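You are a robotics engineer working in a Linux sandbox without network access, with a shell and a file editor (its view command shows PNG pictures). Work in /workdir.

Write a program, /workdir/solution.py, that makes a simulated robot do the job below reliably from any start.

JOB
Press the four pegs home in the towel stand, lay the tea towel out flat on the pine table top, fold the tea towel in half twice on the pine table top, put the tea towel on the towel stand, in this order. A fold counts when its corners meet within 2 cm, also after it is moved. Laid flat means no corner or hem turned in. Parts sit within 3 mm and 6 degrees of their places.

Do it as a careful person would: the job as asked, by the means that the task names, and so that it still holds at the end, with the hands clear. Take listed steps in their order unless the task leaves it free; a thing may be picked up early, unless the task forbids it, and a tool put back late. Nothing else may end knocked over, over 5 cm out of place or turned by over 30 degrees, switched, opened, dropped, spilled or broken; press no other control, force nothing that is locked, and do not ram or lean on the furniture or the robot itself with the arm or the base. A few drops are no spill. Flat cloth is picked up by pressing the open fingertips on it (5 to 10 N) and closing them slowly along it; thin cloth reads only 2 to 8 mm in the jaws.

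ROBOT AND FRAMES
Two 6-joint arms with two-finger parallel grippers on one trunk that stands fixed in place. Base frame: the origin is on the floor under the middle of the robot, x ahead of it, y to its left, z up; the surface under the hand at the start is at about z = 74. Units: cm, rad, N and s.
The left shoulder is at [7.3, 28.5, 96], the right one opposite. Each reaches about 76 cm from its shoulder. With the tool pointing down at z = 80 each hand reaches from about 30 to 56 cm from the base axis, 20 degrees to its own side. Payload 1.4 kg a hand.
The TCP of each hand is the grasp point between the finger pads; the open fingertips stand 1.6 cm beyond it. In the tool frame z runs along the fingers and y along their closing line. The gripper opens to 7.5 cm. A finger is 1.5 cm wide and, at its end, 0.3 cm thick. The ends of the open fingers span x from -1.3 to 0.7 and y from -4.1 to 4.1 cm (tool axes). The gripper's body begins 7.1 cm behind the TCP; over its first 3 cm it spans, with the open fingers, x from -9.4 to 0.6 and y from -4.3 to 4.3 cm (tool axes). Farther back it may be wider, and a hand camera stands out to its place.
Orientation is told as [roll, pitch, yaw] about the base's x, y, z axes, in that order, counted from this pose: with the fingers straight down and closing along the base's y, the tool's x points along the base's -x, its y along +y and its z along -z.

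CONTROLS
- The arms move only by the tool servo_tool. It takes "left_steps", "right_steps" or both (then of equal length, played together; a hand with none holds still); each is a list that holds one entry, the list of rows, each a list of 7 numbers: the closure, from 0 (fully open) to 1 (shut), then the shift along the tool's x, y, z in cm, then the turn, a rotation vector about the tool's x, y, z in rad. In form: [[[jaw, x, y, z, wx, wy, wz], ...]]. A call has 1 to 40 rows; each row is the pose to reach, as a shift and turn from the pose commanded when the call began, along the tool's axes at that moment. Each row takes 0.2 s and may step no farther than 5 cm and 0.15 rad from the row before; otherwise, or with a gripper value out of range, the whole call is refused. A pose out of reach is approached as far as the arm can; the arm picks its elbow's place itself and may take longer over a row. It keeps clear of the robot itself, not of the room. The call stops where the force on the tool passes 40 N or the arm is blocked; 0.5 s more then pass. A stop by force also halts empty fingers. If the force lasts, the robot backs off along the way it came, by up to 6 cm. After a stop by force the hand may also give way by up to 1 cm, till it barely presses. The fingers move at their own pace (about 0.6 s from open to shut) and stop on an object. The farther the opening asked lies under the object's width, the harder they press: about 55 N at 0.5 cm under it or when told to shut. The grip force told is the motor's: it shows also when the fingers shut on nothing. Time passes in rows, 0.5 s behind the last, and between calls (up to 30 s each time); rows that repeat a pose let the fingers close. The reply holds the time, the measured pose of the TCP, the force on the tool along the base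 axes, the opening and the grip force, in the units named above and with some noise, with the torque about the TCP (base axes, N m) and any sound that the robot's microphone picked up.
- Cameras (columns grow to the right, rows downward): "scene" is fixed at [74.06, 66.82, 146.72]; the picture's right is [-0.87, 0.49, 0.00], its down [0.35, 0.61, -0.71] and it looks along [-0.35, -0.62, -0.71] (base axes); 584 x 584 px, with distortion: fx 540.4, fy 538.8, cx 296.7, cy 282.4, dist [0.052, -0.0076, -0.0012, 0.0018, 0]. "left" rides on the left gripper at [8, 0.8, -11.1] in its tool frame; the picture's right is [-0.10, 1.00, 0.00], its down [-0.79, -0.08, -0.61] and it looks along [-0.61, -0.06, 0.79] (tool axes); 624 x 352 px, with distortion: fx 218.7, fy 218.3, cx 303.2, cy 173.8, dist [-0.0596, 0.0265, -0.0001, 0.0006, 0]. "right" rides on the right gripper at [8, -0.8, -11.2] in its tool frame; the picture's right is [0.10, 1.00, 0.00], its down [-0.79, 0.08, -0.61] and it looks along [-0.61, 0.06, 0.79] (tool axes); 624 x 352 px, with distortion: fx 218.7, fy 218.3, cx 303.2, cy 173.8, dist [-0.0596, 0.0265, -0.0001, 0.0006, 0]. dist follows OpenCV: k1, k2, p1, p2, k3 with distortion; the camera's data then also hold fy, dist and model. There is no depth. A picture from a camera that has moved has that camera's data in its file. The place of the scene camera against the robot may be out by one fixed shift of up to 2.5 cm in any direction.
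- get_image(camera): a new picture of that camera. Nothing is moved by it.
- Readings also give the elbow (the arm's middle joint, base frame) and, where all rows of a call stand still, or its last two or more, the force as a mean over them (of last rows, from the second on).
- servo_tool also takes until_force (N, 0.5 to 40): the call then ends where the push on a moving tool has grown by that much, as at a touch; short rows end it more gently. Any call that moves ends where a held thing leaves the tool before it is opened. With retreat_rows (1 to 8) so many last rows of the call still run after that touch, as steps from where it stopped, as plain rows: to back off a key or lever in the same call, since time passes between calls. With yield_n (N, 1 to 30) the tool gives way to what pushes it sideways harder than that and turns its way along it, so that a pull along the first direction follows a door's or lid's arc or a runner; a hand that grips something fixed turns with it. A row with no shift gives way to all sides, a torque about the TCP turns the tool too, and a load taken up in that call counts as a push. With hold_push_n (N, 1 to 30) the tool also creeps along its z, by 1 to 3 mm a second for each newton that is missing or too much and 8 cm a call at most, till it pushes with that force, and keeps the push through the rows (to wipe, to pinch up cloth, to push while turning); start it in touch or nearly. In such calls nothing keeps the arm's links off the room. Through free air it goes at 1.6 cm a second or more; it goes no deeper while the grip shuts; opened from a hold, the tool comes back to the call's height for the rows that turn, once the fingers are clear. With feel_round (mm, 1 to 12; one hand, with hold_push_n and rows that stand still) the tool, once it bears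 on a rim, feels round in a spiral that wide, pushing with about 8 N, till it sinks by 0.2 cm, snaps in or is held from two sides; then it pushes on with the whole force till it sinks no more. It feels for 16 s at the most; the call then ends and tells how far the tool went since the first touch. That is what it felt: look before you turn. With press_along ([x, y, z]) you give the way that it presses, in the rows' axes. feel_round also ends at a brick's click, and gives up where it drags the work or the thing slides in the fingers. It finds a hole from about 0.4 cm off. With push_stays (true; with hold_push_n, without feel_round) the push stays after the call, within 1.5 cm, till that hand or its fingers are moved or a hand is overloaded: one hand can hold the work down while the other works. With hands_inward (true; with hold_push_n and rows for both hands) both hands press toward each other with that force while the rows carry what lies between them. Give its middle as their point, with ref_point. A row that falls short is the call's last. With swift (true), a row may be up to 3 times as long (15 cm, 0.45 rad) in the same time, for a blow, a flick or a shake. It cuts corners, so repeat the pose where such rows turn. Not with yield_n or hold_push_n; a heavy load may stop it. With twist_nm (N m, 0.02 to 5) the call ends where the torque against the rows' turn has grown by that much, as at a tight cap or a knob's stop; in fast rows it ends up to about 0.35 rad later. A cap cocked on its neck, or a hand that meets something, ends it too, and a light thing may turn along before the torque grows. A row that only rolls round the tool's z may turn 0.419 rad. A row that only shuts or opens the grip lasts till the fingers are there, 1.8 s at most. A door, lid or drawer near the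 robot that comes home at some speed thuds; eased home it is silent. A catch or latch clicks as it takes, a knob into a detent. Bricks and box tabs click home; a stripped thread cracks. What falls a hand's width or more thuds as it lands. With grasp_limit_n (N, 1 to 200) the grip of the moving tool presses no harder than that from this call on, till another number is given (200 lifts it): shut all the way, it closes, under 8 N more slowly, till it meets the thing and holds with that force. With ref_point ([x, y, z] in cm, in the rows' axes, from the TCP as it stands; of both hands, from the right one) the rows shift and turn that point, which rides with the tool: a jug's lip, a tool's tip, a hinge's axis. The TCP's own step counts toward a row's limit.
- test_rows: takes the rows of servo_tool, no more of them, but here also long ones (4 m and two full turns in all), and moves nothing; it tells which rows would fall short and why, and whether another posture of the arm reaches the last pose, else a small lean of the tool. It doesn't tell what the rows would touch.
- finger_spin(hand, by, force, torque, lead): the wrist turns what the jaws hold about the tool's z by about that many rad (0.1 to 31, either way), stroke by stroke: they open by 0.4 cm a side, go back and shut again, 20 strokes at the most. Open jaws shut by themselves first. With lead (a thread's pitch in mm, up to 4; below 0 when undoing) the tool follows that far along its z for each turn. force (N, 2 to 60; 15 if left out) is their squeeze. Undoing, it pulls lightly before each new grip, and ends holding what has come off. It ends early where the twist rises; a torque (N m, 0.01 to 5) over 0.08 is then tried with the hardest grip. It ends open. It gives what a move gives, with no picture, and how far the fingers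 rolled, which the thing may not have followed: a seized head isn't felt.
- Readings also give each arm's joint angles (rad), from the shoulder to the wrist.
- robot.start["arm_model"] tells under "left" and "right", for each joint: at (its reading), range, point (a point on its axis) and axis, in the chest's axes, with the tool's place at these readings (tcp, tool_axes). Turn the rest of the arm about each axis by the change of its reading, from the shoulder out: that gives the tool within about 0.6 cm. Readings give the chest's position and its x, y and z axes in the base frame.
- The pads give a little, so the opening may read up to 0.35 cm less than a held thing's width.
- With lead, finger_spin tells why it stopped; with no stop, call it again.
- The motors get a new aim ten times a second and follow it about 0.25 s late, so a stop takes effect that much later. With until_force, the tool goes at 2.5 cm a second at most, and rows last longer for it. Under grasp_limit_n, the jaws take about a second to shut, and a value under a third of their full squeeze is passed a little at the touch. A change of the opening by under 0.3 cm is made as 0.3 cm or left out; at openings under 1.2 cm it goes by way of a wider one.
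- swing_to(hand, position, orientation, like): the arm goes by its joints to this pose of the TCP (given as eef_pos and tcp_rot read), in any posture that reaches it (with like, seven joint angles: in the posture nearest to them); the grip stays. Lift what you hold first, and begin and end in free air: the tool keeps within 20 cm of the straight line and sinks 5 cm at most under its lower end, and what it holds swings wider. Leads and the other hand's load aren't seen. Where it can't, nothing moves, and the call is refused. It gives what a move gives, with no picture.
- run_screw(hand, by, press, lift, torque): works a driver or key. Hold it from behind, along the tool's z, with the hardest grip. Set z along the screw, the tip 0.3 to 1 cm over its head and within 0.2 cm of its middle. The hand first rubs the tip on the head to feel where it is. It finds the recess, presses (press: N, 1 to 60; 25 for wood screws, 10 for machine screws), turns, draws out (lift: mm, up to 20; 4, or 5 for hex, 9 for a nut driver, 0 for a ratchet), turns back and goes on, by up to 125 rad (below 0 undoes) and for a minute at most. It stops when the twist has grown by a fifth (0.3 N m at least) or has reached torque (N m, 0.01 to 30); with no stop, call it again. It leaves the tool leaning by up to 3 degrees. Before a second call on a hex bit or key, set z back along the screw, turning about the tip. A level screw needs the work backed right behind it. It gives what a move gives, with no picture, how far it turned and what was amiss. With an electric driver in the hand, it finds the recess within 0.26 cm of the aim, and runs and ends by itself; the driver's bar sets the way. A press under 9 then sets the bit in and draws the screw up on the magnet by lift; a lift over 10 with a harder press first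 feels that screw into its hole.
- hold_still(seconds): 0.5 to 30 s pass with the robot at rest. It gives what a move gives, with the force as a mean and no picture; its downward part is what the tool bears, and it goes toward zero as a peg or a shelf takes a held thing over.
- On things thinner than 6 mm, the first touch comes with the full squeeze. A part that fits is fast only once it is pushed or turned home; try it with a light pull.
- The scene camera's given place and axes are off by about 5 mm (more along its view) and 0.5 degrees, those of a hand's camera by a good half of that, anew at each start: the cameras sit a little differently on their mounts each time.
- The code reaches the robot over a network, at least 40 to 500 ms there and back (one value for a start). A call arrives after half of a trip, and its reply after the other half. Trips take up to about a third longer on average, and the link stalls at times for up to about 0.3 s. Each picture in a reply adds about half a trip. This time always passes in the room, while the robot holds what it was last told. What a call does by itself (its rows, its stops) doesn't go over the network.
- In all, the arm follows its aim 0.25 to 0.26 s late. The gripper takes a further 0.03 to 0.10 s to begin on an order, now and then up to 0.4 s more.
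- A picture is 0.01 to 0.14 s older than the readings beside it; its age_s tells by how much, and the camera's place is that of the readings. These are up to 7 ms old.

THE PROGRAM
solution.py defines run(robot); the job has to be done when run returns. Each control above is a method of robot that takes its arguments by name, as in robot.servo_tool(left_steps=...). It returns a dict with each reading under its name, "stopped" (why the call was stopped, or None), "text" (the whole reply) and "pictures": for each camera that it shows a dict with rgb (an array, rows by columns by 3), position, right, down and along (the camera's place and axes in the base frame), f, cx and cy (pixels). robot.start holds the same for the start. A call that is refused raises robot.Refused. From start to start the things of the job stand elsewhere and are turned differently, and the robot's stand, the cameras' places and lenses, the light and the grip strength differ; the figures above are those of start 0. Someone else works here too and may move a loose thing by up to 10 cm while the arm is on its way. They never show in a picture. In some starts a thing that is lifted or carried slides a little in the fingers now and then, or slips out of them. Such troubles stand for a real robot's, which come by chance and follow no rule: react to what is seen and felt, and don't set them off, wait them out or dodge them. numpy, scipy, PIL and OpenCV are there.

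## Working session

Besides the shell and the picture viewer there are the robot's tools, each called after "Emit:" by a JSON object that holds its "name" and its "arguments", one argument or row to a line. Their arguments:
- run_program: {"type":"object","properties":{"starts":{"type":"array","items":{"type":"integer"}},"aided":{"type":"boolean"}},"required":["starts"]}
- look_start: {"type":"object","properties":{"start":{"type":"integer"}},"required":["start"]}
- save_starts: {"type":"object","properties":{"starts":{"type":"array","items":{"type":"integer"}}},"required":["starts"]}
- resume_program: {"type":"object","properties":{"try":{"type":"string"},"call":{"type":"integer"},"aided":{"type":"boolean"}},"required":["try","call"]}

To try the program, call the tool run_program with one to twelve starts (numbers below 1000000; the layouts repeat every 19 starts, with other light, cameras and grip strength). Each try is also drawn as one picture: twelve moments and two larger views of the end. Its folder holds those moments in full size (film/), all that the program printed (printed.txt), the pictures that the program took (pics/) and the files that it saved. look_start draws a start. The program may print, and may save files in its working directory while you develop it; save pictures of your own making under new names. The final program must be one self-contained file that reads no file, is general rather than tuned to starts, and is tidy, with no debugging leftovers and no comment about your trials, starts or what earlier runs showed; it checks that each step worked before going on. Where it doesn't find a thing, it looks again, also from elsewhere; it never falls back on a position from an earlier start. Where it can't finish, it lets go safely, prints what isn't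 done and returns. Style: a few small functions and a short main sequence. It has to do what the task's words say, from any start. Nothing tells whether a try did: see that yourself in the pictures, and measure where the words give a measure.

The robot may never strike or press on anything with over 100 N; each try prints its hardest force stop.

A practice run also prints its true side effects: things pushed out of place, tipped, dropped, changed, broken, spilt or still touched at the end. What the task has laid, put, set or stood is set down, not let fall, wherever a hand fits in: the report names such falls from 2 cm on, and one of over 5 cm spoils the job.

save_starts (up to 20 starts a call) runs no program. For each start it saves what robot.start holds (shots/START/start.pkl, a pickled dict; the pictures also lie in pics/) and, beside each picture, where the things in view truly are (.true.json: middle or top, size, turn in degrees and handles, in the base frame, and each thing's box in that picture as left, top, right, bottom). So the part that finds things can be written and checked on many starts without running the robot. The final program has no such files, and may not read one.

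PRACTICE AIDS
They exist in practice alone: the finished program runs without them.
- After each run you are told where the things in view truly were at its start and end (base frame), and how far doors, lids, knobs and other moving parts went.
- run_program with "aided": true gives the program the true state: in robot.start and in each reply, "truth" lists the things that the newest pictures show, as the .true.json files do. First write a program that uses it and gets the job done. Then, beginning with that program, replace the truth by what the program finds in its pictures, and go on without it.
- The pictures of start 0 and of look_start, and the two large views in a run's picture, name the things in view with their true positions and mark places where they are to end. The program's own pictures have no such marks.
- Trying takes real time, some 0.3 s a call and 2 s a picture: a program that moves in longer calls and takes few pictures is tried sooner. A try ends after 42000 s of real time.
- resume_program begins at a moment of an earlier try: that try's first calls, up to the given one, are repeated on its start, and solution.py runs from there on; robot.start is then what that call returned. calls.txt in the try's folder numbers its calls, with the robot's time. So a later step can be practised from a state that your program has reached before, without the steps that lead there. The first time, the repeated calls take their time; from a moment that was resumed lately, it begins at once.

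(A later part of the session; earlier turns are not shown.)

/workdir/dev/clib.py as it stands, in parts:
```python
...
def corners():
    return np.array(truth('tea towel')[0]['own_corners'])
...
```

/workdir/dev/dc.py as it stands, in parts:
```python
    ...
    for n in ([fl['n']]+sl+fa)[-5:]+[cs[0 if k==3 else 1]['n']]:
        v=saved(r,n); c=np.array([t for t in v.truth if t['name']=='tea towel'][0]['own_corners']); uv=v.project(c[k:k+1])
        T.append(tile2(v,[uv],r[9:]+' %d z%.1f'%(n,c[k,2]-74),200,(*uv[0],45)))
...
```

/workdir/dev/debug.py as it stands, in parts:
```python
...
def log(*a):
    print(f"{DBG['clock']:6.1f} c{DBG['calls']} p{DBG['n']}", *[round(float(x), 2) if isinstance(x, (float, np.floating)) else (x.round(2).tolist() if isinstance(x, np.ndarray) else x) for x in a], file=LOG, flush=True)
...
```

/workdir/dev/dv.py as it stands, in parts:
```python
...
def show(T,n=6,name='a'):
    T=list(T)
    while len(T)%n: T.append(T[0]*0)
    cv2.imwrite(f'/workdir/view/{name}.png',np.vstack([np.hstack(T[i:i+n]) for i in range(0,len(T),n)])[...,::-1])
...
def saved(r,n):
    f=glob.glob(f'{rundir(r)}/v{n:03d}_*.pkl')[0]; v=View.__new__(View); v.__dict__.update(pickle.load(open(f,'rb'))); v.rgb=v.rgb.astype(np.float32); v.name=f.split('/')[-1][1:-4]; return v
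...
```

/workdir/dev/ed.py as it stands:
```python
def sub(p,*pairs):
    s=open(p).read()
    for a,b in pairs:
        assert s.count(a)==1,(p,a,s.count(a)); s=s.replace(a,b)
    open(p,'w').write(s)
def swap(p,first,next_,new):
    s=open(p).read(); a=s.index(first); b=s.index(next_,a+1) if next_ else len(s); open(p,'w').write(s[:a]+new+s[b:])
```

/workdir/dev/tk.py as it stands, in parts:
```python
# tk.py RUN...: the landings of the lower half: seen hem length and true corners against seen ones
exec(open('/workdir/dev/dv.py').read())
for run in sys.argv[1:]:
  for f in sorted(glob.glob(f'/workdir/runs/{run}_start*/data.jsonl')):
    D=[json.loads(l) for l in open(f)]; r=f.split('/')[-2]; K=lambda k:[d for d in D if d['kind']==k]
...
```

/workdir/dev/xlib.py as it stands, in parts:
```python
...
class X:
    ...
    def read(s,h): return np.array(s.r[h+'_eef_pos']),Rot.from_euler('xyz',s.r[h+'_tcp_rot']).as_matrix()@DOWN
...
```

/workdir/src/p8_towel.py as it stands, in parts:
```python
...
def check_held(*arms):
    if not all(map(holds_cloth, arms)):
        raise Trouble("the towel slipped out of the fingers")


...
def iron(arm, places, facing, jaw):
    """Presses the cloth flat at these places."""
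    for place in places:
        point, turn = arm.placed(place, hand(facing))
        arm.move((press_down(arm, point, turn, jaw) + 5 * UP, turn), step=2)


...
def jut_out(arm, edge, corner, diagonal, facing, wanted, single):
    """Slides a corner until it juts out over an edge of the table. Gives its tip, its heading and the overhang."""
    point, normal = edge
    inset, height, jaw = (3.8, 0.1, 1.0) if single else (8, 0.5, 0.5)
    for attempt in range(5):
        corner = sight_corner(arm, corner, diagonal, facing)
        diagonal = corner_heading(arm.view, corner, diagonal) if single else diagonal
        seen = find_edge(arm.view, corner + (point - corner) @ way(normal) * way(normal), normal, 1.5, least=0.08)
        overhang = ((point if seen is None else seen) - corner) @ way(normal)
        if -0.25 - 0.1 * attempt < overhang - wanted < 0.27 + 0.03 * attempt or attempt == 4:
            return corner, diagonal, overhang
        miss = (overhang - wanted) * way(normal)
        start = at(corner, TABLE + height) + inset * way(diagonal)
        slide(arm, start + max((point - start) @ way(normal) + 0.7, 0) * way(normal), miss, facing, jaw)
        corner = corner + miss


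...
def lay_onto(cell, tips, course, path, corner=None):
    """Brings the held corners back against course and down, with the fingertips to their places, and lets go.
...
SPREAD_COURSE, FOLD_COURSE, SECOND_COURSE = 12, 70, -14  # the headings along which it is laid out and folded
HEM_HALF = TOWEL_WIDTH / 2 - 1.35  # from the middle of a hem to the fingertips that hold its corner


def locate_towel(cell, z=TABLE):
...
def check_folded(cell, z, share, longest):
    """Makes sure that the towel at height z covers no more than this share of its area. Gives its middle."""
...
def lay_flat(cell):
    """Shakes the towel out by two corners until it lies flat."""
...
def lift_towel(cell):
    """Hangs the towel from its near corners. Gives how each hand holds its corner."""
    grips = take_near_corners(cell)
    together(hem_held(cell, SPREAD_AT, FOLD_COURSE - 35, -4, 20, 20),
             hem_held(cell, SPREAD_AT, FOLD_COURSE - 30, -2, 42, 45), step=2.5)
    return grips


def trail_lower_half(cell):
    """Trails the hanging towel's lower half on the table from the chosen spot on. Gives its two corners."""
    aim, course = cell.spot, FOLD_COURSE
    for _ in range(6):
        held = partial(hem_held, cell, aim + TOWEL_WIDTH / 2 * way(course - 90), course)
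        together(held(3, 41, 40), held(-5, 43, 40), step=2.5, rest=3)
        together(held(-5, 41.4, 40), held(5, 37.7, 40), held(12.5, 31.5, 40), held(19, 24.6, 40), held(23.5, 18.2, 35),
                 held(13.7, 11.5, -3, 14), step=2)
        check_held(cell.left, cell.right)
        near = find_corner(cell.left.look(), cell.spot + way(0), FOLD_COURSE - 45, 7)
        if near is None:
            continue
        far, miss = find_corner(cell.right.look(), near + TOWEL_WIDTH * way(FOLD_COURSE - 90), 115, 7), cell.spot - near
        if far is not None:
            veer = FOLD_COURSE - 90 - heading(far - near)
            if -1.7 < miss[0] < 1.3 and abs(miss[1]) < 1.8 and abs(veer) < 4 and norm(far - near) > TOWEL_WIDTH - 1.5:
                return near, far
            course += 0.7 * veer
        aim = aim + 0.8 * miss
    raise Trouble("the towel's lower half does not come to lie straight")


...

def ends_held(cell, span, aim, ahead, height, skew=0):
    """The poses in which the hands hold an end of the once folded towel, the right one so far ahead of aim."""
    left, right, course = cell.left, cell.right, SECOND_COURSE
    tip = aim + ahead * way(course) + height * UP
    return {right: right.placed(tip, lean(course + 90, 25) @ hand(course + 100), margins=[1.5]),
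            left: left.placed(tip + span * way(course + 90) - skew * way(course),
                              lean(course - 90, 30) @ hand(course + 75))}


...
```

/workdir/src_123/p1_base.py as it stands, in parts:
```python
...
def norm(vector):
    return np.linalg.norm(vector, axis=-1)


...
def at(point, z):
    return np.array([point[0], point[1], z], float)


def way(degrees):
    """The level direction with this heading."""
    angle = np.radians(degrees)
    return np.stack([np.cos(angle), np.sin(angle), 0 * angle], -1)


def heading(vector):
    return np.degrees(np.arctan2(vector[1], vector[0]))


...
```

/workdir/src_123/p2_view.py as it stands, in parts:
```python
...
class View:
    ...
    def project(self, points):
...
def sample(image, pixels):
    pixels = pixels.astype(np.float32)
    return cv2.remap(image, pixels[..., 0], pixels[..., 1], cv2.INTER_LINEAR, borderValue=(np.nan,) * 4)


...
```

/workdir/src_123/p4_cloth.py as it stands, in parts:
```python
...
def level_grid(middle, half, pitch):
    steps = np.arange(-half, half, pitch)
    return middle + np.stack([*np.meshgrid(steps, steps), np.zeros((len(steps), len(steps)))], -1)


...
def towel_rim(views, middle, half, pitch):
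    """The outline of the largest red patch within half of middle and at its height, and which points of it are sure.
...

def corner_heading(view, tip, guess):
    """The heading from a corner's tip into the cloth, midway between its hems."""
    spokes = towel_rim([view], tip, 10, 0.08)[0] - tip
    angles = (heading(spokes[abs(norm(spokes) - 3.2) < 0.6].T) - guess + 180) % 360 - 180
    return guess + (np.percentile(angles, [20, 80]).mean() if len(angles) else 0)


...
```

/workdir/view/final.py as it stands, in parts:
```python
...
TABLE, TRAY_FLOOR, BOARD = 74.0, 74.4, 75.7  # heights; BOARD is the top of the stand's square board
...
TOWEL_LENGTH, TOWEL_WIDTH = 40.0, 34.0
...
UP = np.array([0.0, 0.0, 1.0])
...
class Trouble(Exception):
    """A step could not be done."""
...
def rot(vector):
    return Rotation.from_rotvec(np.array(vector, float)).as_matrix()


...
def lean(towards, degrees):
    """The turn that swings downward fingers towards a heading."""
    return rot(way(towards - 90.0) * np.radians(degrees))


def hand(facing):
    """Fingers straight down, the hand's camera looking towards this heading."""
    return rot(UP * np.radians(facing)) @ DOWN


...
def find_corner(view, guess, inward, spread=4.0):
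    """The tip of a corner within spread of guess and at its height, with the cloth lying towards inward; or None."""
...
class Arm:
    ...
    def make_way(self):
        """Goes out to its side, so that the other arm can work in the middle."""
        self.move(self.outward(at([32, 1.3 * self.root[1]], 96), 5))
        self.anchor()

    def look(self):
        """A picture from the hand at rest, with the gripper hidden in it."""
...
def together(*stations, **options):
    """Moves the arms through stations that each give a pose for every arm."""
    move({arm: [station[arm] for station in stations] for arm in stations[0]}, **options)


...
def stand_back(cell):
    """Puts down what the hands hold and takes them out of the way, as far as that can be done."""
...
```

```bash
cd /workdir; cat > dev/tk2.py <<'EOF'
# tk2.py RUN...: bluntness of the landed corners against the true offset
exec(open('/workdir/dev/dv.py').read())
R=[];T=[]
for run in sys.argv[1:]:
  for f in sorted(glob.glob(f'/workdir/runs/{run}_start*/data.jsonl')):
    D=[json.loads(l) for l in open(f)]; r=f.split('/')[-2]; K=lambda k:[d for d in D if d['kind']==k]
    if not K('fold1'): continue
    f1=K('fold1')[0]; n0=[d['n'] for d in K('face') if d['n']<f1['n']][-1]
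    for d in K('corner'):
        if n0<d['n']<f1['n'] and d['found'] and d['inward'] in (25,115):
            try: v=saved(r,d['n'])
            except Exception: continue
            tip=at(d['found'],74); rim,sure=towel_rim([v],tip,10,0.08); sp=rim-tip; ang=(heading(sp.T)-d['inward']+180)%360-180; a=[]
            for rad in (1.5,3,5):
                m=abs(norm(sp)-rad)<0.3; a.append(np.ptp(ang[m]) if m.any() else 0)
            R.append((r,d['n'],d['inward'],d['true'][0],a))
            if norm(np.array(d['true'][0][:2]))>1.2 or len(R)%23==0:
                g=level_grid(tip+3*way(d['inward']),7,0.07); im=np.nan_to_num(sample(v.rgb,v.project(g))).astype(np.uint8)[::-1].copy()
                c=np.array([t for t in v.truth if t['name']=='tea towel'][0]['own_corners']); c=c[norm(c-tip).argmin()]
                for p,col in ((c,(0,255,0)),(tip,(0,0,255))):
                    q=(p-g[0,0])/0.07; cv2.circle(im,(int(q[0]),len(g)-1-int(q[1])),2,col,-1)
                cv2.putText(im,'%s %d %d %d %d'%(r[9:],d['n'],*a),(3,13),0,0.42,(0,90,255),1,cv2.LINE_AA); T.append(im)
for inward in (25,115):
    A=np.array([a for r,n,i,t,a in R if i==inward and norm(np.array(t[:2]))<1.1]); print(inward,len(A),A.mean(0),A.std(0),A.max(0),np.percentile(A,90,axis=0))
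    for r,n,i,t,a in R:
        if i==inward and norm(np.array(t[:2]))>=1.1: print(r,n,t,np.round(a))
show(T,6)
EOF
python3 dev/tk2.py 120 121 123 124
```

```text
25 76 [110.43 100.68  94.34] [2.59 0.98 1.34] [117.99 103.65  96.61] [114.01 101.78  95.46]
120_start157 129 [1.58, 1.41, 0.1] [120. 118. 113.]
121_start176 106 [0.78, 1.44, 1.5] [152. 119. 104.]
121_start176 108 [0.77, 1.43, 1.5] [152. 119. 105.]
124_start194 117 [1.65, -0.36, 0.1] [148. 135. 113.]
124_start199 111 [2.34, 1.14, 0.1] [137. 129. 115.]
124_start203 105 [3.46, -0.58, 0.1] [128. 124. 119.]
124_start203 107 [4.53, -2.13, 0.1] [149. 141. 134.]
124_start203 109 [2.49, 0.69, 0.1] [134. 125. 121.]
124_start203 111 [2.15, 0.75, 0.1] [127. 119. 116.]
115 82 [110.13 102.04  97.  ] [2.45 1.53 3.19] [115.14 104.45 102.5 ] [113.04 103.34  98.47]
120_start157 130 [2.08, 1.12, 0.1] [98. 71. 78.]
121_start178 108 [1.6, 1.65, 0.1] [88. 74. 76.]
124_start197 112 [2.25, 0.14, 0.1] [92. 81. 83.]
```

View /workdir/view/a.png

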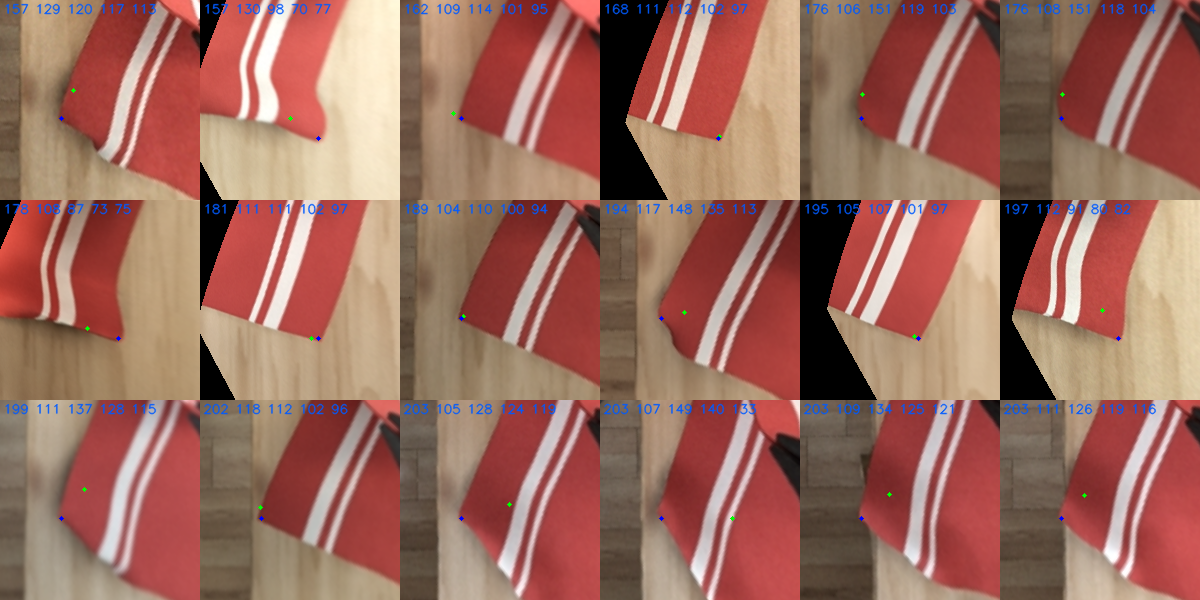

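```bash
cd /workdir; cp -r src src_124; cat dev/ed.py; cat > /tmp/e.py <<'EOF'
exec(open('dev/ed.py').read())
sub('src/p4_cloth.py',
('''def corner_heading(view, tip, guess):
    """The heading from a corner's tip into the cloth, midway between its hems."""
    spokes = towel_rim([view], tip, 10, 0.08)[0] - tip
    angles = (heading(spokes[abs(norm(spokes) - 3.2) < 0.6].T) - guess + 180) % 360 - 180
    return guess + (np.percentile(angles, [20, 80]).mean() if len(angles) else 0)
''','''def hem_headings(view, tip, inward):
    """The headings from a corner's tip along its two hems, with the cloth lying towards inward."""
    spokes = towel_rim([view], tip, 10, 0.08)[0] - tip
    angles = (heading(spokes[abs(norm(spokes) - 3.2) < 0.6].T) - inward + 180) % 360 - 180
    return inward + (np.percentile(angles, [20, 80]) if len(angles) else np.zeros(2))
'''))
sub('src/p8_towel.py',('corner_heading(arm.view, corner, diagonal) if','hem_headings(arm.view, corner, diagonal).mean() if'))
EOF
python3 /tmp/e.py; cat > dev/tk3.py <<'EOF'
exec(open('/workdir/dev/dv.py').read())
R=[]
for run in sys.argv[1:]:
  for f in sorted(glob.glob(f'/workdir/runs/{run}_start*/data.jsonl')):
    D=[json.loads(l) for l in open(f)]; r=f.split('/')[-2]; K=lambda k:[d for d in D if d['kind']==k]
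    if not K('fold1'): continue
    f1=K('fold1')[0]; n0=[d['n'] for d in K('face') if d['n']<f1['n']][-1]
    for d in K('corner'):
        if n0<d['n']<f1['n'] and d['found'] and d['inward'] in (25,115):
            try: v=saved(r,d['n'])
            except Exception: continue
            R.append((r,d['n'],d['inward'],d['true'][0],np.ptp(hem_headings(v,at(d['found'],74),d['inward']))))
for inward in (25,115):
    A=np.array([a for r,n,i,t,a in R if i==inward and norm(np.array(t[:2]))<1.1]); print(inward,len(A),A.mean(0),A.std(0),A.min(),A.max(0))
    for r,n,i,t,a in R:
        if i==inward and (norm(np.array(t[:2]))>=1.1 or abs(a-A.mean())>5): print(r,n,t,np.round(a))
EOF
python3 dev/tk3.py 114 119 120 121 123 124
```

```text
def sub(p,*pairs):
    s=open(p).read()
    for a,b in pairs:
        assert s.count(a)==1,(p,a,s.count(a)); s=s.replace(a,b)
    open(p,'w').write(s)
def swap(p,first,next_,new):
    s=open(p).read(); a=s.index(first); b=s.index(next_,a+1) if next_ else len(s); open(p,'w').write(s[:a]+new+s[b:])
25 110 97.24634390480502 1.2733064690739928 91.70617829444672 100.3276867145796
114_start132 124 [0.77, 0.82, 0.1] 99.0
120_start157 129 [1.58, 1.41, 0.1] 116.0
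121_start176 106 [0.78, 1.44, 1.5] 113.0
121_start176 108 [0.77, 1.43, 1.5] 114.0
124_start194 117 [1.65, -0.36, 0.1] 130.0
124_start198 103 [0.06, 0.68, 0.1] 92.0
124_start199 111 [2.34, 1.14, 0.1] 126.0
124_start203 105 [3.46, -0.58, 0.1] 123.0
124_start203 107 [4.53, -2.13, 0.1] 139.0
124_start203 109 [2.49, 0.69, 0.1] 124.0
124_start203 111 [2.15, 0.75, 0.1] 117.0
115 117 98.74872348179008 1.467903668785876 89.13340941008366 101.12031620717276
114_start138 124 [2.23, 0.22, 3.4] 101.0
114_start140 118 [3.04, -0.36, 3.4] 99.0
120_start157 130 [2.08, 1.12, 0.1] 68.0
120_start167 114 [0.0, -0.1, 0.1] 89.0
121_start178 108 [1.6, 1.65, 0.1] 71.0
123_start188 105 [-0.66, 0.74, 0.1] 93.0
124_start197 112 [2.25, 0.14, 0.1] 79.0
```

```bash
cd /workdir; cat > /tmp/e.py <<'EOF'
exec(open('dev/ed.py').read())
swap('src/p8_towel.py','def trail_lower_half','def ends_held','''def flat_corner(arm, guess, inward, slack):
    """The tip of the corner near guess, or None; and whether its hems meet at a right angle, within slack."""
    tip = find_corner(arm.look(), guess, inward, 7)
    return tip, tip is not None and abs(np.ptp(hem_headings(arm.view, tip, inward)) - CORNER_ANGLE) < slack


def trail_lower_half(cell, slack):
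    """Trails the hanging towel's lower half on the table from the chosen spot on. Gives its two corners."""
    aim, course = cell.spot, FOLD_COURSE
    for _ in range(6):
        held = partial(hem_held, cell, aim + TOWEL_WIDTH / 2 * way(course - 90), course)
        together(held(3, 41, 40), held(-5, 43, 40), step=2.5, rest=3)
        together(held(-5, 41.4, 40), held(5, 37.7, 40), held(12.5, 31.5, 40), held(19, 24.6, 40), held(23.5, 18.2, 35),
                 held(13.7, 11.5, -3, 14), step=2)
        check_held(cell.left, cell.right)
        near, near_flat = flat_corner(cell.left, cell.spot + way(0), FOLD_COURSE - 45, slack)
        if near is None:
            continue
        far, far_flat = flat_corner(cell.right, near + TOWEL_WIDTH * way(FOLD_COURSE - 90), FOLD_COURSE + 45, slack)
        miss, veer = cell.spot - near, 0 if far is None else FOLD_COURSE - 90 - heading(far - near)
        log('landed', near_flat, far_flat, miss, veer)
        placed = -1.7 < miss[0] < 1.3 and abs(miss[1]) < 1.8 and abs(veer) < 4
        if placed and near_flat and far_flat and norm(far - near) > TOWEL_WIDTH - 1.5:
            return near, far
        aim, course = aim + 0.8 * miss, course + 0.7 * veer
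    raise Trouble("the towel's lower half does not come to lie straight")


def begin_first_fold(cell):
    """Lifts the flat towel and trails half of it down again; lays it flat anew if that fails."""
    for slack in (12, 20):
        try:
            return lift_towel(cell), *trail_lower_half(cell, slack)
        except Trouble as trouble:
            log('RETRY fold', trouble)
            print(f"Beginning the fold again: {trouble}.")
            stand_back(cell)
            lay_flat(cell)
    return lift_towel(cell), *trail_lower_half(cell, 35)


def roll_crease(cell, middle, course):
    """Draws the upper half out and brings it back towards the far hem's middle, till the bend lies halfway."""
    held = partial(hem_held, cell, middle + 0.5 * way(course + 90), course - 4)
    together(held(23, 18.2, 35), held(13.9, 11.5, -3, 14), step=2)


def fold_once(cell):
    """Lays the towel's near corners on its far ones and presses the crease."""
    left, right = cell.left, cell.right
    grips, near, far = begin_first_fold(cell)
    course, tips = heading(far - near) + 90, {}
    roll_crease(cell, (near + far) / 2, course)
    log('rolled', (left.tip() - near) @ way(course), (right.tip() - far) @ way(course))
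    for arm, corner, diagonal in ((right, far + 0.9 * way(course - 90) + 1.0 * way(course), course + 45),
                                  (left, near + 0.1 * way(course + 90) + 2.6 * way(course), course - 45)):
        depth, was = grips[arm]
        tips[arm] = (corner + rot(np.radians(diagonal - was) * UP) @ depth + 0.3 * way(diagonal),
                     lean(diagonal, 31) @ hand(diagonal - 92))
    lay_onto(cell, tips, course, ((7, 7), (3.4, 3.8), (1.4, 2)))
    crease = near + (TOWEL_LENGTH / 2 - 1.7) * way(course) + 0.2 * UP
    iron(left, [crease + d * way(course - 90) for d in (15, 9, 3.2)], course - 180, 0.6)
    left.make_way()
    check_folded(cell, TABLE + 0.3, 0.58, TOWEL_WIDTH + 4)
    cell.open_corner = near, course - 45


''')
sub('src/p8_towel.py',('''HEM_HALF = TOWEL_WIDTH / 2 - 1.35  # from the middle of a hem to the fingertips that hold its corner
''','''HEM_HALF = TOWEL_WIDTH / 2 - 1.35  # from the middle of a hem to the fingertips that hold its corner
CORNER_ANGLE = 98  # between the hems of a flat corner, seen from its rounded tip
'''))
EOF
python3 /tmp/e.py; python3 dev/final.py; dev/c.sh
```

```text
big find_miss 30
big shake_out 26
1511 lines ['log(']
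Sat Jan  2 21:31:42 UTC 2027
```

Emit:
{"name": "run_program", "arguments": {
  "starts": [204,205,206,207,208,209,210,211,212,213,214,215],
  "aided": true
}}

```text
start 204: the program ran to its end; ended at 1002 s after 757 calls; force stops 0; side effects: none; picture: runs/125_start204/film.png
truly, at the start (base frame, cm): towel stand middle [52.2, 27.8, 74.8], turned -106.0 degrees; pine peg middle [36.8, -23.6, 77.4], turned -91.0 degrees; pine peg middle [36.7, -28.8, 77.4], turned -91.0 degrees; pine peg middle [36.6, -34.0, 77.4], turned -91.0 degrees; pine peg middle [36.5, -39.2, 77.4], turned -91.0 degrees; tea towel middle [58.4, -30.1, 75.2], its own corners [[44.1, -16.2, 74.1], [46.0, -40.5, 74.1], [71.2, -42.8, 74.1], [70.9, -19.5, 74.1]], 48% lying open; pine table top top [69.5, 40.0, 74.0], turned -90.0 degrees; towel stand top [52.2, 27.8, 75.7], turned -106.0 degrees; peg tray middle [36.6, -31.4, 74.6], turned -91.0 degrees
truly, at the end (base frame, cm): towel stand middle [52.1, 27.8, 74.8], turned -106.0 degrees; pine peg middle [43.7, 42.8, 77.5], turned 0.0 degrees; pine peg middle [67.2, 36.2, 77.5], turned -8.0 degrees; pine peg middle [60.5, 12.7, 77.5], turned -18.0 degrees; pine peg middle [37.0, 19.4, 77.5], turned -9.0 degrees; tea towel middle [53.9, 25.3, 76.2], its own corners [[42.7, 28.3, 76.3], [43.1, 29.8, 75.8], [41.3, 28.8, 75.8], [41.7, 28.7, 76.1]], 28% lying open; pine table top top [69.5, 40.0, 74.0], turned -90.0 degrees; towel stand top [52.1, 27.8, 75.7], turned -106.0 degrees; peg tray middle [36.6, -31.4, 74.6], turned -91.0 degrees
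real s 2107

start 205: the program ran to its end; ended at 922 s after 636 calls; force stops 0; side effects: none; picture: runs/125_start205/film.png
truly, at the start (base frame, cm): towel stand middle [51.7, 41.1, 74.8], turned -104.0 degrees; pine peg middle [36.8, -19.1, 77.4], turned -89.0 degrees; pine peg middle [36.9, -24.3, 77.4], turned -89.0 degrees; pine peg middle [36.9, -29.5, 77.4], turned -89.0 degrees; pine peg middle [37.0, -34.7, 77.4], turned -89.0 degrees; tea towel middle [58.4, -30.1, 75.2], its own corners [[44.1, -16.2, 74.1], [46.0, -40.5, 74.1], [71.2, -42.8, 74.1], [70.9, -19.5, 74.1]], 48% lying open; pine table top top [69.5, 40.0, 74.0], turned -90.0 degrees; towel stand top [51.7, 41.1, 75.7], turned -104.0 degrees; peg tray middle [36.9, -26.9, 74.6], turned -89.0 degrees
truly, at the end (base frame, cm): towel stand middle [51.6, 41.1, 74.8], turned -104.0 degrees; pine peg middle [60.5, 26.3, 77.5], turned -28.0 degrees; pine peg middle [66.5, 50.0, 77.5], turned 4.0 degrees; pine peg middle [42.7, 55.9, 77.5], turned 27.0 degrees; pine peg middle [36.8, 32.2, 77.5], turned 6.0 degrees; tea towel middle [53.0, 41.0, 76.3], its own corners [[40.8, 38.6, 76.2], [41.6, 39.1, 75.8], [40.6, 39.2, 75.9], [40.4, 39.3, 76.1]], 27% lying open; pine table top top [69.5, 40.0, 74.0], turned -90.0 degrees; towel stand top [51.6, 41.1, 75.7], turned -104.0 degrees; peg tray middle [36.9, -26.9, 74.6], turned -89.0 degrees
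Stopped because the towel is not to be seen. Not done: put it on the stand.
real s 1904

start 206: the program ran to its end; ended at 958 s after 625 calls; force stops 0; side effects: none; picture: runs/125_start206/film.png
truly, at the start (base frame, cm): towel stand middle [49.5, 39.2, 74.8], turned -81.0 degrees; pine peg middle [36.6, -23.7, 77.4], turned -91.0 degrees; pine peg middle [36.5, -28.9, 77.4], turned -91.0 degrees; pine peg middle [36.4, -34.1, 77.4], turned -91.0 degrees; pine peg middle [36.3, -39.3, 77.4], turned -91.0 degrees; tea towel middle [58.4, -30.1, 75.2], its own corners [[44.1, -16.2, 74.1], [46.0, -40.5, 74.1], [71.2, -42.8, 74.1], [70.9, -19.5, 74.1]], 48% lying open; pine table top top [69.5, 40.0, 74.0], turned -90.0 degrees; towel stand top [49.5, 39.2, 75.7], turned -81.0 degrees; peg tray middle [36.4, -31.5, 74.6], turned -91.0 degrees
truly, at the end (base frame, cm): towel stand middle [49.4, 39.1, 74.8], turned -81.0 degrees; pine peg middle [59.5, 53.1, 77.5], turned 5.0 degrees; pine peg middle [35.4, 49.2, 77.5], turned 21.0 degrees; pine peg middle [63.3, 29.0, 77.5], turned -1.0 degrees; pine peg middle [39.2, 25.1, 77.5], turned 3.0 degrees; tea towel middle [49.8, 38.3, 76.3], its own corners [[38.8, 34.8, 76.4], [38.2, 35.4, 75.8], [38.2, 35.3, 76.0], [38.6, 35.9, 76.1]], 26% lying open; pine table top top [69.5, 40.0, 74.0], turned -90.0 degrees; towel stand top [49.4, 39.1, 75.7], turned -81.0 degrees; peg tray middle [36.4, -31.5, 74.6], turned -91.0 degrees
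real s 1982

start 207: the program ran to its end; ended at 965 s after 744 calls; force stops 0; side effects: none; picture: runs/125_start207/film.png
truly, at the start (base frame, cm): towel stand middle [49.2, 34.2, 74.8], turned -74.0 degrees; pine peg middle [37.0, -23.4, 77.4], turned -89.0 degrees; pine peg middle [37.1, -28.6, 77.4], turned -89.0 degrees; pine peg middle [37.1, -33.8, 77.4], turned -89.0 degrees; pine peg middle [37.2, -39.0, 77.4], turned -89.0 degrees; tea towel middle [58.4, -30.1, 75.2], its own corners [[44.1, -16.2, 74.1], [46.0, -40.5, 74.1], [71.2, -42.8, 74.1], [70.9, -19.5, 74.1]], 48% lying open; pine table top top [69.5, 40.0, 74.0], turned -90.0 degrees; towel stand top [49.2, 34.2, 75.7], turned -74.0 degrees; peg tray middle [37.1, -31.2, 74.6], turned -89.0 degrees
truly, at the end (base frame, cm): towel stand middle [48.9, 34.2, 74.8], turned -74.0 degrees; pine peg middle [57.4, 49.2, 77.5], turned 3.0 degrees; pine peg middle [33.9, 42.7, 77.5], turned 13.0 degrees; pine peg middle [64.0, 25.7, 77.5], turned -3.0 degrees; pine peg middle [40.4, 19.2, 77.5], turned -9.0 degrees; tea towel middle [49.2, 34.1, 76.5], its own corners [[38.0, 29.4, 76.3], [38.4, 31.5, 75.8], [37.7, 30.6, 76.0], [37.9, 30.7, 76.2]], 26% lying open; pine table top top [69.5, 40.0, 74.0], turned -90.0 degrees; towel stand top [48.9, 34.2, 75.7], turned -74.0 degrees; peg tray middle [37.1, -31.2, 74.6], turned -89.0 degrees
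real s 2125

start 208: the program ran to its end; ended at 836 s after 649 calls; force stops 0; side effects: none; picture: runs/125_start208/film.png
truly, at the start (base frame, cm): towel stand middle [51.1, 36.0, 74.8], turned -68.0 degrees; pine peg middle [37.5, -20.9, 77.4], turned -89.0 degrees; pine peg middle [37.6, -26.1, 77.4], turned -89.0 degrees; pine peg middle [37.7, -31.3, 77.4], turned -89.0 degrees; pine peg middle [37.8, -36.5, 77.4], turned -89.0 degrees; tea towel middle [58.4, -30.1, 75.2], its own corners [[44.1, -16.2, 74.1], [46.0, -40.5, 74.1], [71.2, -42.8, 74.1], [70.9, -19.5, 74.1]], 48% lying open; pine table top top [69.5, 40.0, 74.0], turned -90.0 degrees; towel stand top [51.1, 36.0, 75.7], turned -68.0 degrees; peg tray middle [37.7, -28.7, 74.6], turned -89.0 degrees
truly, at the end (base frame, cm): towel stand middle [51.0, 36.0, 74.8], turned -68.0 degrees; pine peg middle [66.9, 29.3, 77.5], turned -23.0 degrees; pine peg middle [57.7, 51.9, 77.5], turned 8.0 degrees; pine peg middle [35.1, 42.7, 77.5], turned 17.0 degrees; pine peg middle [44.3, 20.1, 77.5], turned -7.0 degrees; tea towel middle [52.7, 36.6, 76.4], its own corners [[41.9, 31.1, 76.3], [42.4, 30.8, 75.8], [41.8, 30.7, 76.0], [41.5, 31.9, 76.1]], 27% lying open; pine table top top [69.5, 40.0, 74.0], turned -90.0 degrees; towel stand top [51.0, 36.0, 75.7], turned -68.0 degrees; peg tray middle [37.7, -28.7, 74.6], turned -89.0 degrees
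real s 1842

start 209: the program ran to its end; ended at 958 s after 655 calls; force stops 0; side effects: none; picture: runs/125_start209/film.png
truly, at the start (base frame, cm): towel stand middle [47.8, 27.0, 74.8], turned -93.0 degrees; pine peg middle [35.9, -19.9, 77.4], turned -88.0 degrees; pine peg middle [36.2, -25.0, 77.4], turned -88.0 degrees; pine peg middle [36.4, -30.2, 77.4], turned -88.0 degrees; pine peg middle [36.6, -35.4, 77.4], turned -88.0 degrees; tea towel middle [58.4, -30.1, 75.2], its own corners [[44.1, -16.2, 74.1], [46.0, -40.5, 74.1], [71.2, -42.8, 74.1], [70.9, -19.5, 74.1]], 48% lying open; pine table top top [69.5, 40.0, 74.0], turned -90.0 degrees; towel stand top [47.8, 27.0, 75.7], turned -93.0 degrees; peg tray middle [36.3, -27.6, 74.6], turned -88.0 degrees
truly, at the end (base frame, cm): towel stand middle [47.7, 27.0, 74.8], turned -94.0 degrees; pine peg middle [59.2, 14.0, 77.5], turned -33.0 degrees; pine peg middle [60.7, 38.4, 77.5], turned -7.0 degrees; pine peg middle [36.3, 40.0, 77.5], turned 16.0 degrees; pine peg middle [34.8, 15.6, 77.5], turned -20.0 degrees; tea towel middle [49.1, 26.7, 76.3], its own corners [[37.3, 25.6, 76.4], [37.0, 26.6, 75.8], [36.4, 25.9, 76.0], [36.8, 25.9, 76.1]], 27% lying open; pine table top top [69.5, 40.0, 74.0], turned -90.0 degrees; towel stand top [47.7, 27.0, 75.7], turned -94.0 degrees; peg tray middle [36.3, -27.6, 74.6], turned -88.0 degrees
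real s 1960

start 210: the program ran to its end; ended at 954 s after 633 calls; force stops 0; side effects: none; picture: runs/125_start210/film.png
truly, at the start (base frame, cm): towel stand middle [51.6, 34.0, 74.8], turned -111.0 degrees; pine peg middle [37.6, -23.8, 77.4], turned -94.0 degrees; pine peg middle [37.2, -29.0, 77.4], turned -94.0 degrees; pine peg middle [36.9, -34.2, 77.4], turned -94.0 degrees; pine peg middle [36.5, -39.4, 77.4], turned -94.0 degrees; tea towel middle [58.4, -30.1, 75.2], its own corners [[44.1, -16.2, 74.1], [46.0, -40.5, 74.1], [71.2, -42.8, 74.1], [70.9, -19.5, 74.1]], 48% lying open; pine table top top [69.5, 40.0, 74.0], turned -90.0 degrees; towel stand top [51.6, 34.0, 75.7], turned -111.0 degrees; peg tray middle [37.1, -31.6, 74.6], turned -94.0 degrees
truly, at the end (base frame, cm): towel stand middle [51.4, 34.0, 74.8], turned -111.0 degrees; pine peg middle [67.2, 41.1, 77.5], turned -12.0 degrees; pine peg middle [44.3, 49.7, 77.5], turned 15.0 degrees; pine peg middle [35.6, 26.8, 77.5], turned -10.0 degrees; pine peg middle [58.5, 18.2, 77.5], turned -3.0 degrees; tea towel middle [52.0, 33.2, 76.7], its own corners [[39.9, 32.0, 76.3], [41.3, 32.9, 75.8], [40.8, 32.8, 76.0], [40.5, 33.1, 76.1]], 24% lying open; pine table top top [69.5, 40.0, 74.0], turned -90.0 degrees; towel stand top [51.4, 34.0, 75.7], turned -111.0 degrees; peg tray middle [37.1, -31.6, 74.6], turned -94.0 degrees
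real s 1953

start 211: the program ran to its end; ended at 1112 s after 745 calls; force stops 0; side effects: none; picture: runs/125_start211/film.png
truly, at the start (base frame, cm): towel stand middle [49.7, 41.4, 74.8], turned -82.0 degrees; pine peg middle [37.3, -19.6, 77.4], turned -95.0 degrees; pine peg middle [36.9, -24.8, 77.4], turned -95.0 degrees; pine peg middle [36.5, -30.0, 77.4], turned -95.0 degrees; pine peg middle [36.0, -35.2, 77.4], turned -95.0 degrees; tea towel middle [58.4, -30.1, 75.2], its own corners [[44.1, -16.2, 74.1], [46.0, -40.5, 74.1], [71.2, -42.8, 74.1], [70.9, -19.5, 74.1]], 48% lying open; pine table top top [69.5, 40.0, 74.0], turned -90.0 degrees; towel stand top [49.7, 41.4, 75.7], turned -82.0 degrees; peg tray middle [36.7, -27.4, 74.6], turned -95.0 degrees
truly, at the end (base frame, cm): towel stand middle [49.6, 41.4, 74.8], turned -82.0 degrees; pine peg middle [63.4, 30.9, 77.5], turned -29.0 degrees; pine peg middle [35.9, 51.8, 77.5], turned 17.0 degrees; pine peg middle [60.1, 55.1, 77.6], turned 10.0 degrees; pine peg middle [39.2, 27.6, 77.5], turned -6.0 degrees; tea towel middle [51.2, 41.7, 76.8], its own corners [[39.8, 39.1, 76.2], [40.4, 39.6, 75.8], [39.6, 40.2, 76.0], [40.1, 39.4, 76.1]], 23% lying open; pine table top top [69.5, 40.0, 74.0], turned -90.0 degrees; towel stand top [49.6, 41.4, 75.7], turned -82.0 degrees; peg tray middle [36.7, -27.4, 74.6], turned -94.0 degrees
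Trying a peg again: the peg did not go into its hole.
Trying a peg again: the peg did not go into its hole.
real s 2098

start 212: the program ran to its end; ended at 1014 s after 615 calls; force stops 0; side effects: none; picture: runs/125_start212/film.png
truly, at the start (base frame, cm): towel stand middle [51.1, 34.1, 74.8], turned -65.0 degrees; pine peg middle [35.9, -23.4, 77.4], turned -89.0 degrees; pine peg middle [36.0, -28.6, 77.4], turned -89.0 degrees; pine peg middle [36.1, -33.8, 77.4], turned -89.0 degrees; pine peg middle [36.2, -39.0, 77.4], turned -89.0 degrees; tea towel middle [58.4, -30.1, 75.2], its own corners [[44.1, -16.2, 74.1], [46.0, -40.5, 74.1], [71.2, -42.8, 74.1], [70.9, -19.5, 74.1]], 48% lying open; pine table top top [69.5, 40.0, 74.0], turned -90.0 degrees; towel stand top [51.1, 34.1, 75.7], turned -65.0 degrees; peg tray middle [36.0, -31.2, 74.6], turned -89.0 degrees
truly, at the end (base frame, cm): towel stand middle [51.0, 34.1, 74.8], turned -65.0 degrees; pine peg middle [57.0, 50.2, 77.5], turned 0.0 degrees; pine peg middle [34.8, 40.1, 77.5], turned 6.0 degrees; pine peg middle [67.2, 28.1, 77.5], turned 8.0 degrees; pine peg middle [44.9, 17.9, 77.5], turned -3.0 degrees; tea towel middle [52.3, 34.0, 76.4], its own corners [[42.1, 27.8, 76.3], [41.9, 28.4, 75.8], [41.6, 28.2, 76.0], [42.0, 28.7, 76.1]], 26% lying open; pine table top top [69.5, 40.0, 74.0], turned -90.0 degrees; towel stand top [51.0, 34.1, 75.7], turned -65.0 degrees; peg tray middle [36.0, -31.2, 74.6], turned -89.0 degrees
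real s 2042

start 213: the program ran to its end; ended at 942 s after 639 calls; force stops 0; side effects: none; picture: runs/125_start213/film.png
truly, at the start (base frame, cm): towel stand middle [52.1, 24.2, 74.8], turned -116.0 degrees; pine peg middle [36.4, -20.9, 77.4], turned -86.0 degrees; pine peg middle [36.8, -26.1, 77.4], turned -86.0 degrees; pine peg middle [37.2, -31.3, 77.4], turned -86.0 degrees; pine peg middle [37.5, -36.5, 77.4], turned -86.0 degrees; tea towel middle [58.4, -30.1, 75.2], its own corners [[44.1, -16.2, 74.1], [46.0, -40.5, 74.1], [71.2, -42.8, 74.1], [70.9, -19.5, 74.1]], 48% lying open; pine table top top [69.5, 40.0, 74.0], turned -90.0 degrees; towel stand top [52.1, 24.2, 75.7], turned -116.0 degrees; peg tray middle [37.0, -28.7, 74.6], turned -86.0 degrees
truly, at the end (base frame, cm): towel stand middle [51.8, 24.1, 74.8], turned -116.0 degrees; pine peg middle [35.5, 18.5, 77.5], turned -42.0 degrees; pine peg middle [46.1, 40.4, 77.5], turned 3.0 degrees; pine peg middle [68.1, 29.8, 77.5], turned 3.0 degrees; pine peg middle [57.4, 7.9, 77.5], turned -15.0 degrees; tea towel middle [52.8, 22.6, 76.6], its own corners [[41.9, 25.6, 76.3], [41.3, 25.9, 75.8], [41.4, 26.1, 75.9], [42.4, 25.8, 76.1]], 25% lying open; pine table top top [69.5, 40.0, 74.0], turned -90.0 degrees; towel stand top [51.8, 24.1, 75.7], turned -116.0 degrees; peg tray middle [37.0, -28.7, 74.6], turned -86.0 degrees
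real s 2018

start 214: the program ran to its end; ended at 806 s after 611 calls; force stops 0; side effects: none; picture: runs/125_start214/film.png
truly, at the start (base frame, cm): towel stand middle [49.5, 34.2, 74.8], turned -69.0 degrees; pine peg middle [38.3, -23.5, 77.4], turned -93.0 degrees; pine peg middle [38.0, -28.7, 77.4], turned -93.0 degrees; pine peg middle [37.7, -33.9, 77.4], turned -93.0 degrees; pine peg middle [37.4, -39.1, 77.4], turned -93.0 degrees; tea towel middle [58.4, -30.1, 75.2], its own corners [[44.1, -16.2, 74.1], [46.0, -40.5, 74.1], [71.2, -42.8, 74.1], [70.9, -19.5, 74.1]], 48% lying open; pine table top top [69.5, 40.0, 74.0], turned -90.0 degrees; towel stand top [49.5, 34.2, 75.7], turned -69.0 degrees; peg tray middle [37.8, -31.3, 74.6], turned -93.0 degrees
truly, at the end (base frame, cm): towel stand middle [49.3, 34.2, 74.8], turned -69.0 degrees; pine peg middle [56.4, 50.0, 77.5], turned 0.0 degrees; pine peg middle [33.5, 41.3, 77.5], turned 8.0 degrees; pine peg middle [65.0, 27.1, 77.5], turned -6.0 degrees; pine peg middle [42.1, 18.5, 77.5], turned -6.0 degrees; tea towel middle [50.3, 34.7, 76.4], its own corners [[39.7, 29.0, 76.3], [40.0, 30.2, 75.8], [38.9, 28.7, 75.8], [39.2, 29.2, 76.2]], 27% lying open; pine table top top [69.5, 40.0, 74.0], turned -90.0 degrees; towel stand top [49.3, 34.2, 75.7], turned -69.0 degrees; peg tray middle [37.8, -31.3, 74.6], turned -93.0 degrees
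real s 1729

start 215: the program ran to its end; ended at 792 s after 619 calls; force stops 0; side effects: none; picture: runs/125_start215/film.png
truly, at the start (base frame, cm): towel stand middle [50.0, 33.9, 74.8], turned -97.0 degrees; pine peg middle [35.8, -19.5, 77.4], turned -89.0 degrees; pine peg middle [35.9, -24.7, 77.4], turned -89.0 degrees; pine peg middle [36.0, -29.9, 77.4], turned -89.0 degrees; pine peg middle [36.0, -35.1, 77.4], turned -89.0 degrees; tea towel middle [58.4, -30.1, 75.2], its own corners [[44.1, -16.2, 74.1], [46.0, -40.5, 74.1], [71.2, -42.8, 74.1], [70.9, -19.5, 74.1]], 48% lying open; pine table top top [69.5, 40.0, 74.0], turned -90.0 degrees; towel stand top [50.0, 33.9, 75.7], turned -97.0 degrees; peg tray middle [35.9, -27.3, 74.6], turned -89.0 degrees
truly, at the end (base frame, cm): towel stand middle [49.9, 33.9, 74.8], turned -96.0 degrees; pine peg middle [60.6, 20.4, 77.5], turned -35.0 degrees; pine peg middle [63.5, 44.6, 77.5], turned -3.0 degrees; pine peg middle [39.1, 47.4, 77.5], turned 20.0 degrees; pine peg middle [36.4, 23.1, 77.5], turned -8.0 degrees; tea towel middle [50.8, 34.1, 76.3], its own corners [[38.7, 32.0, 76.5], [39.6, 34.4, 75.8], [38.1, 32.8, 75.8], [38.2, 32.6, 76.0]], 28% lying open; pine table top top [69.5, 40.0, 74.0], turned -90.0 degrees; towel stand top [49.9, 33.9, 75.7], turned -96.0 degrees; peg tray middle [35.9, -27.3, 74.6], turned -89.0 degrees
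real s 1687
```

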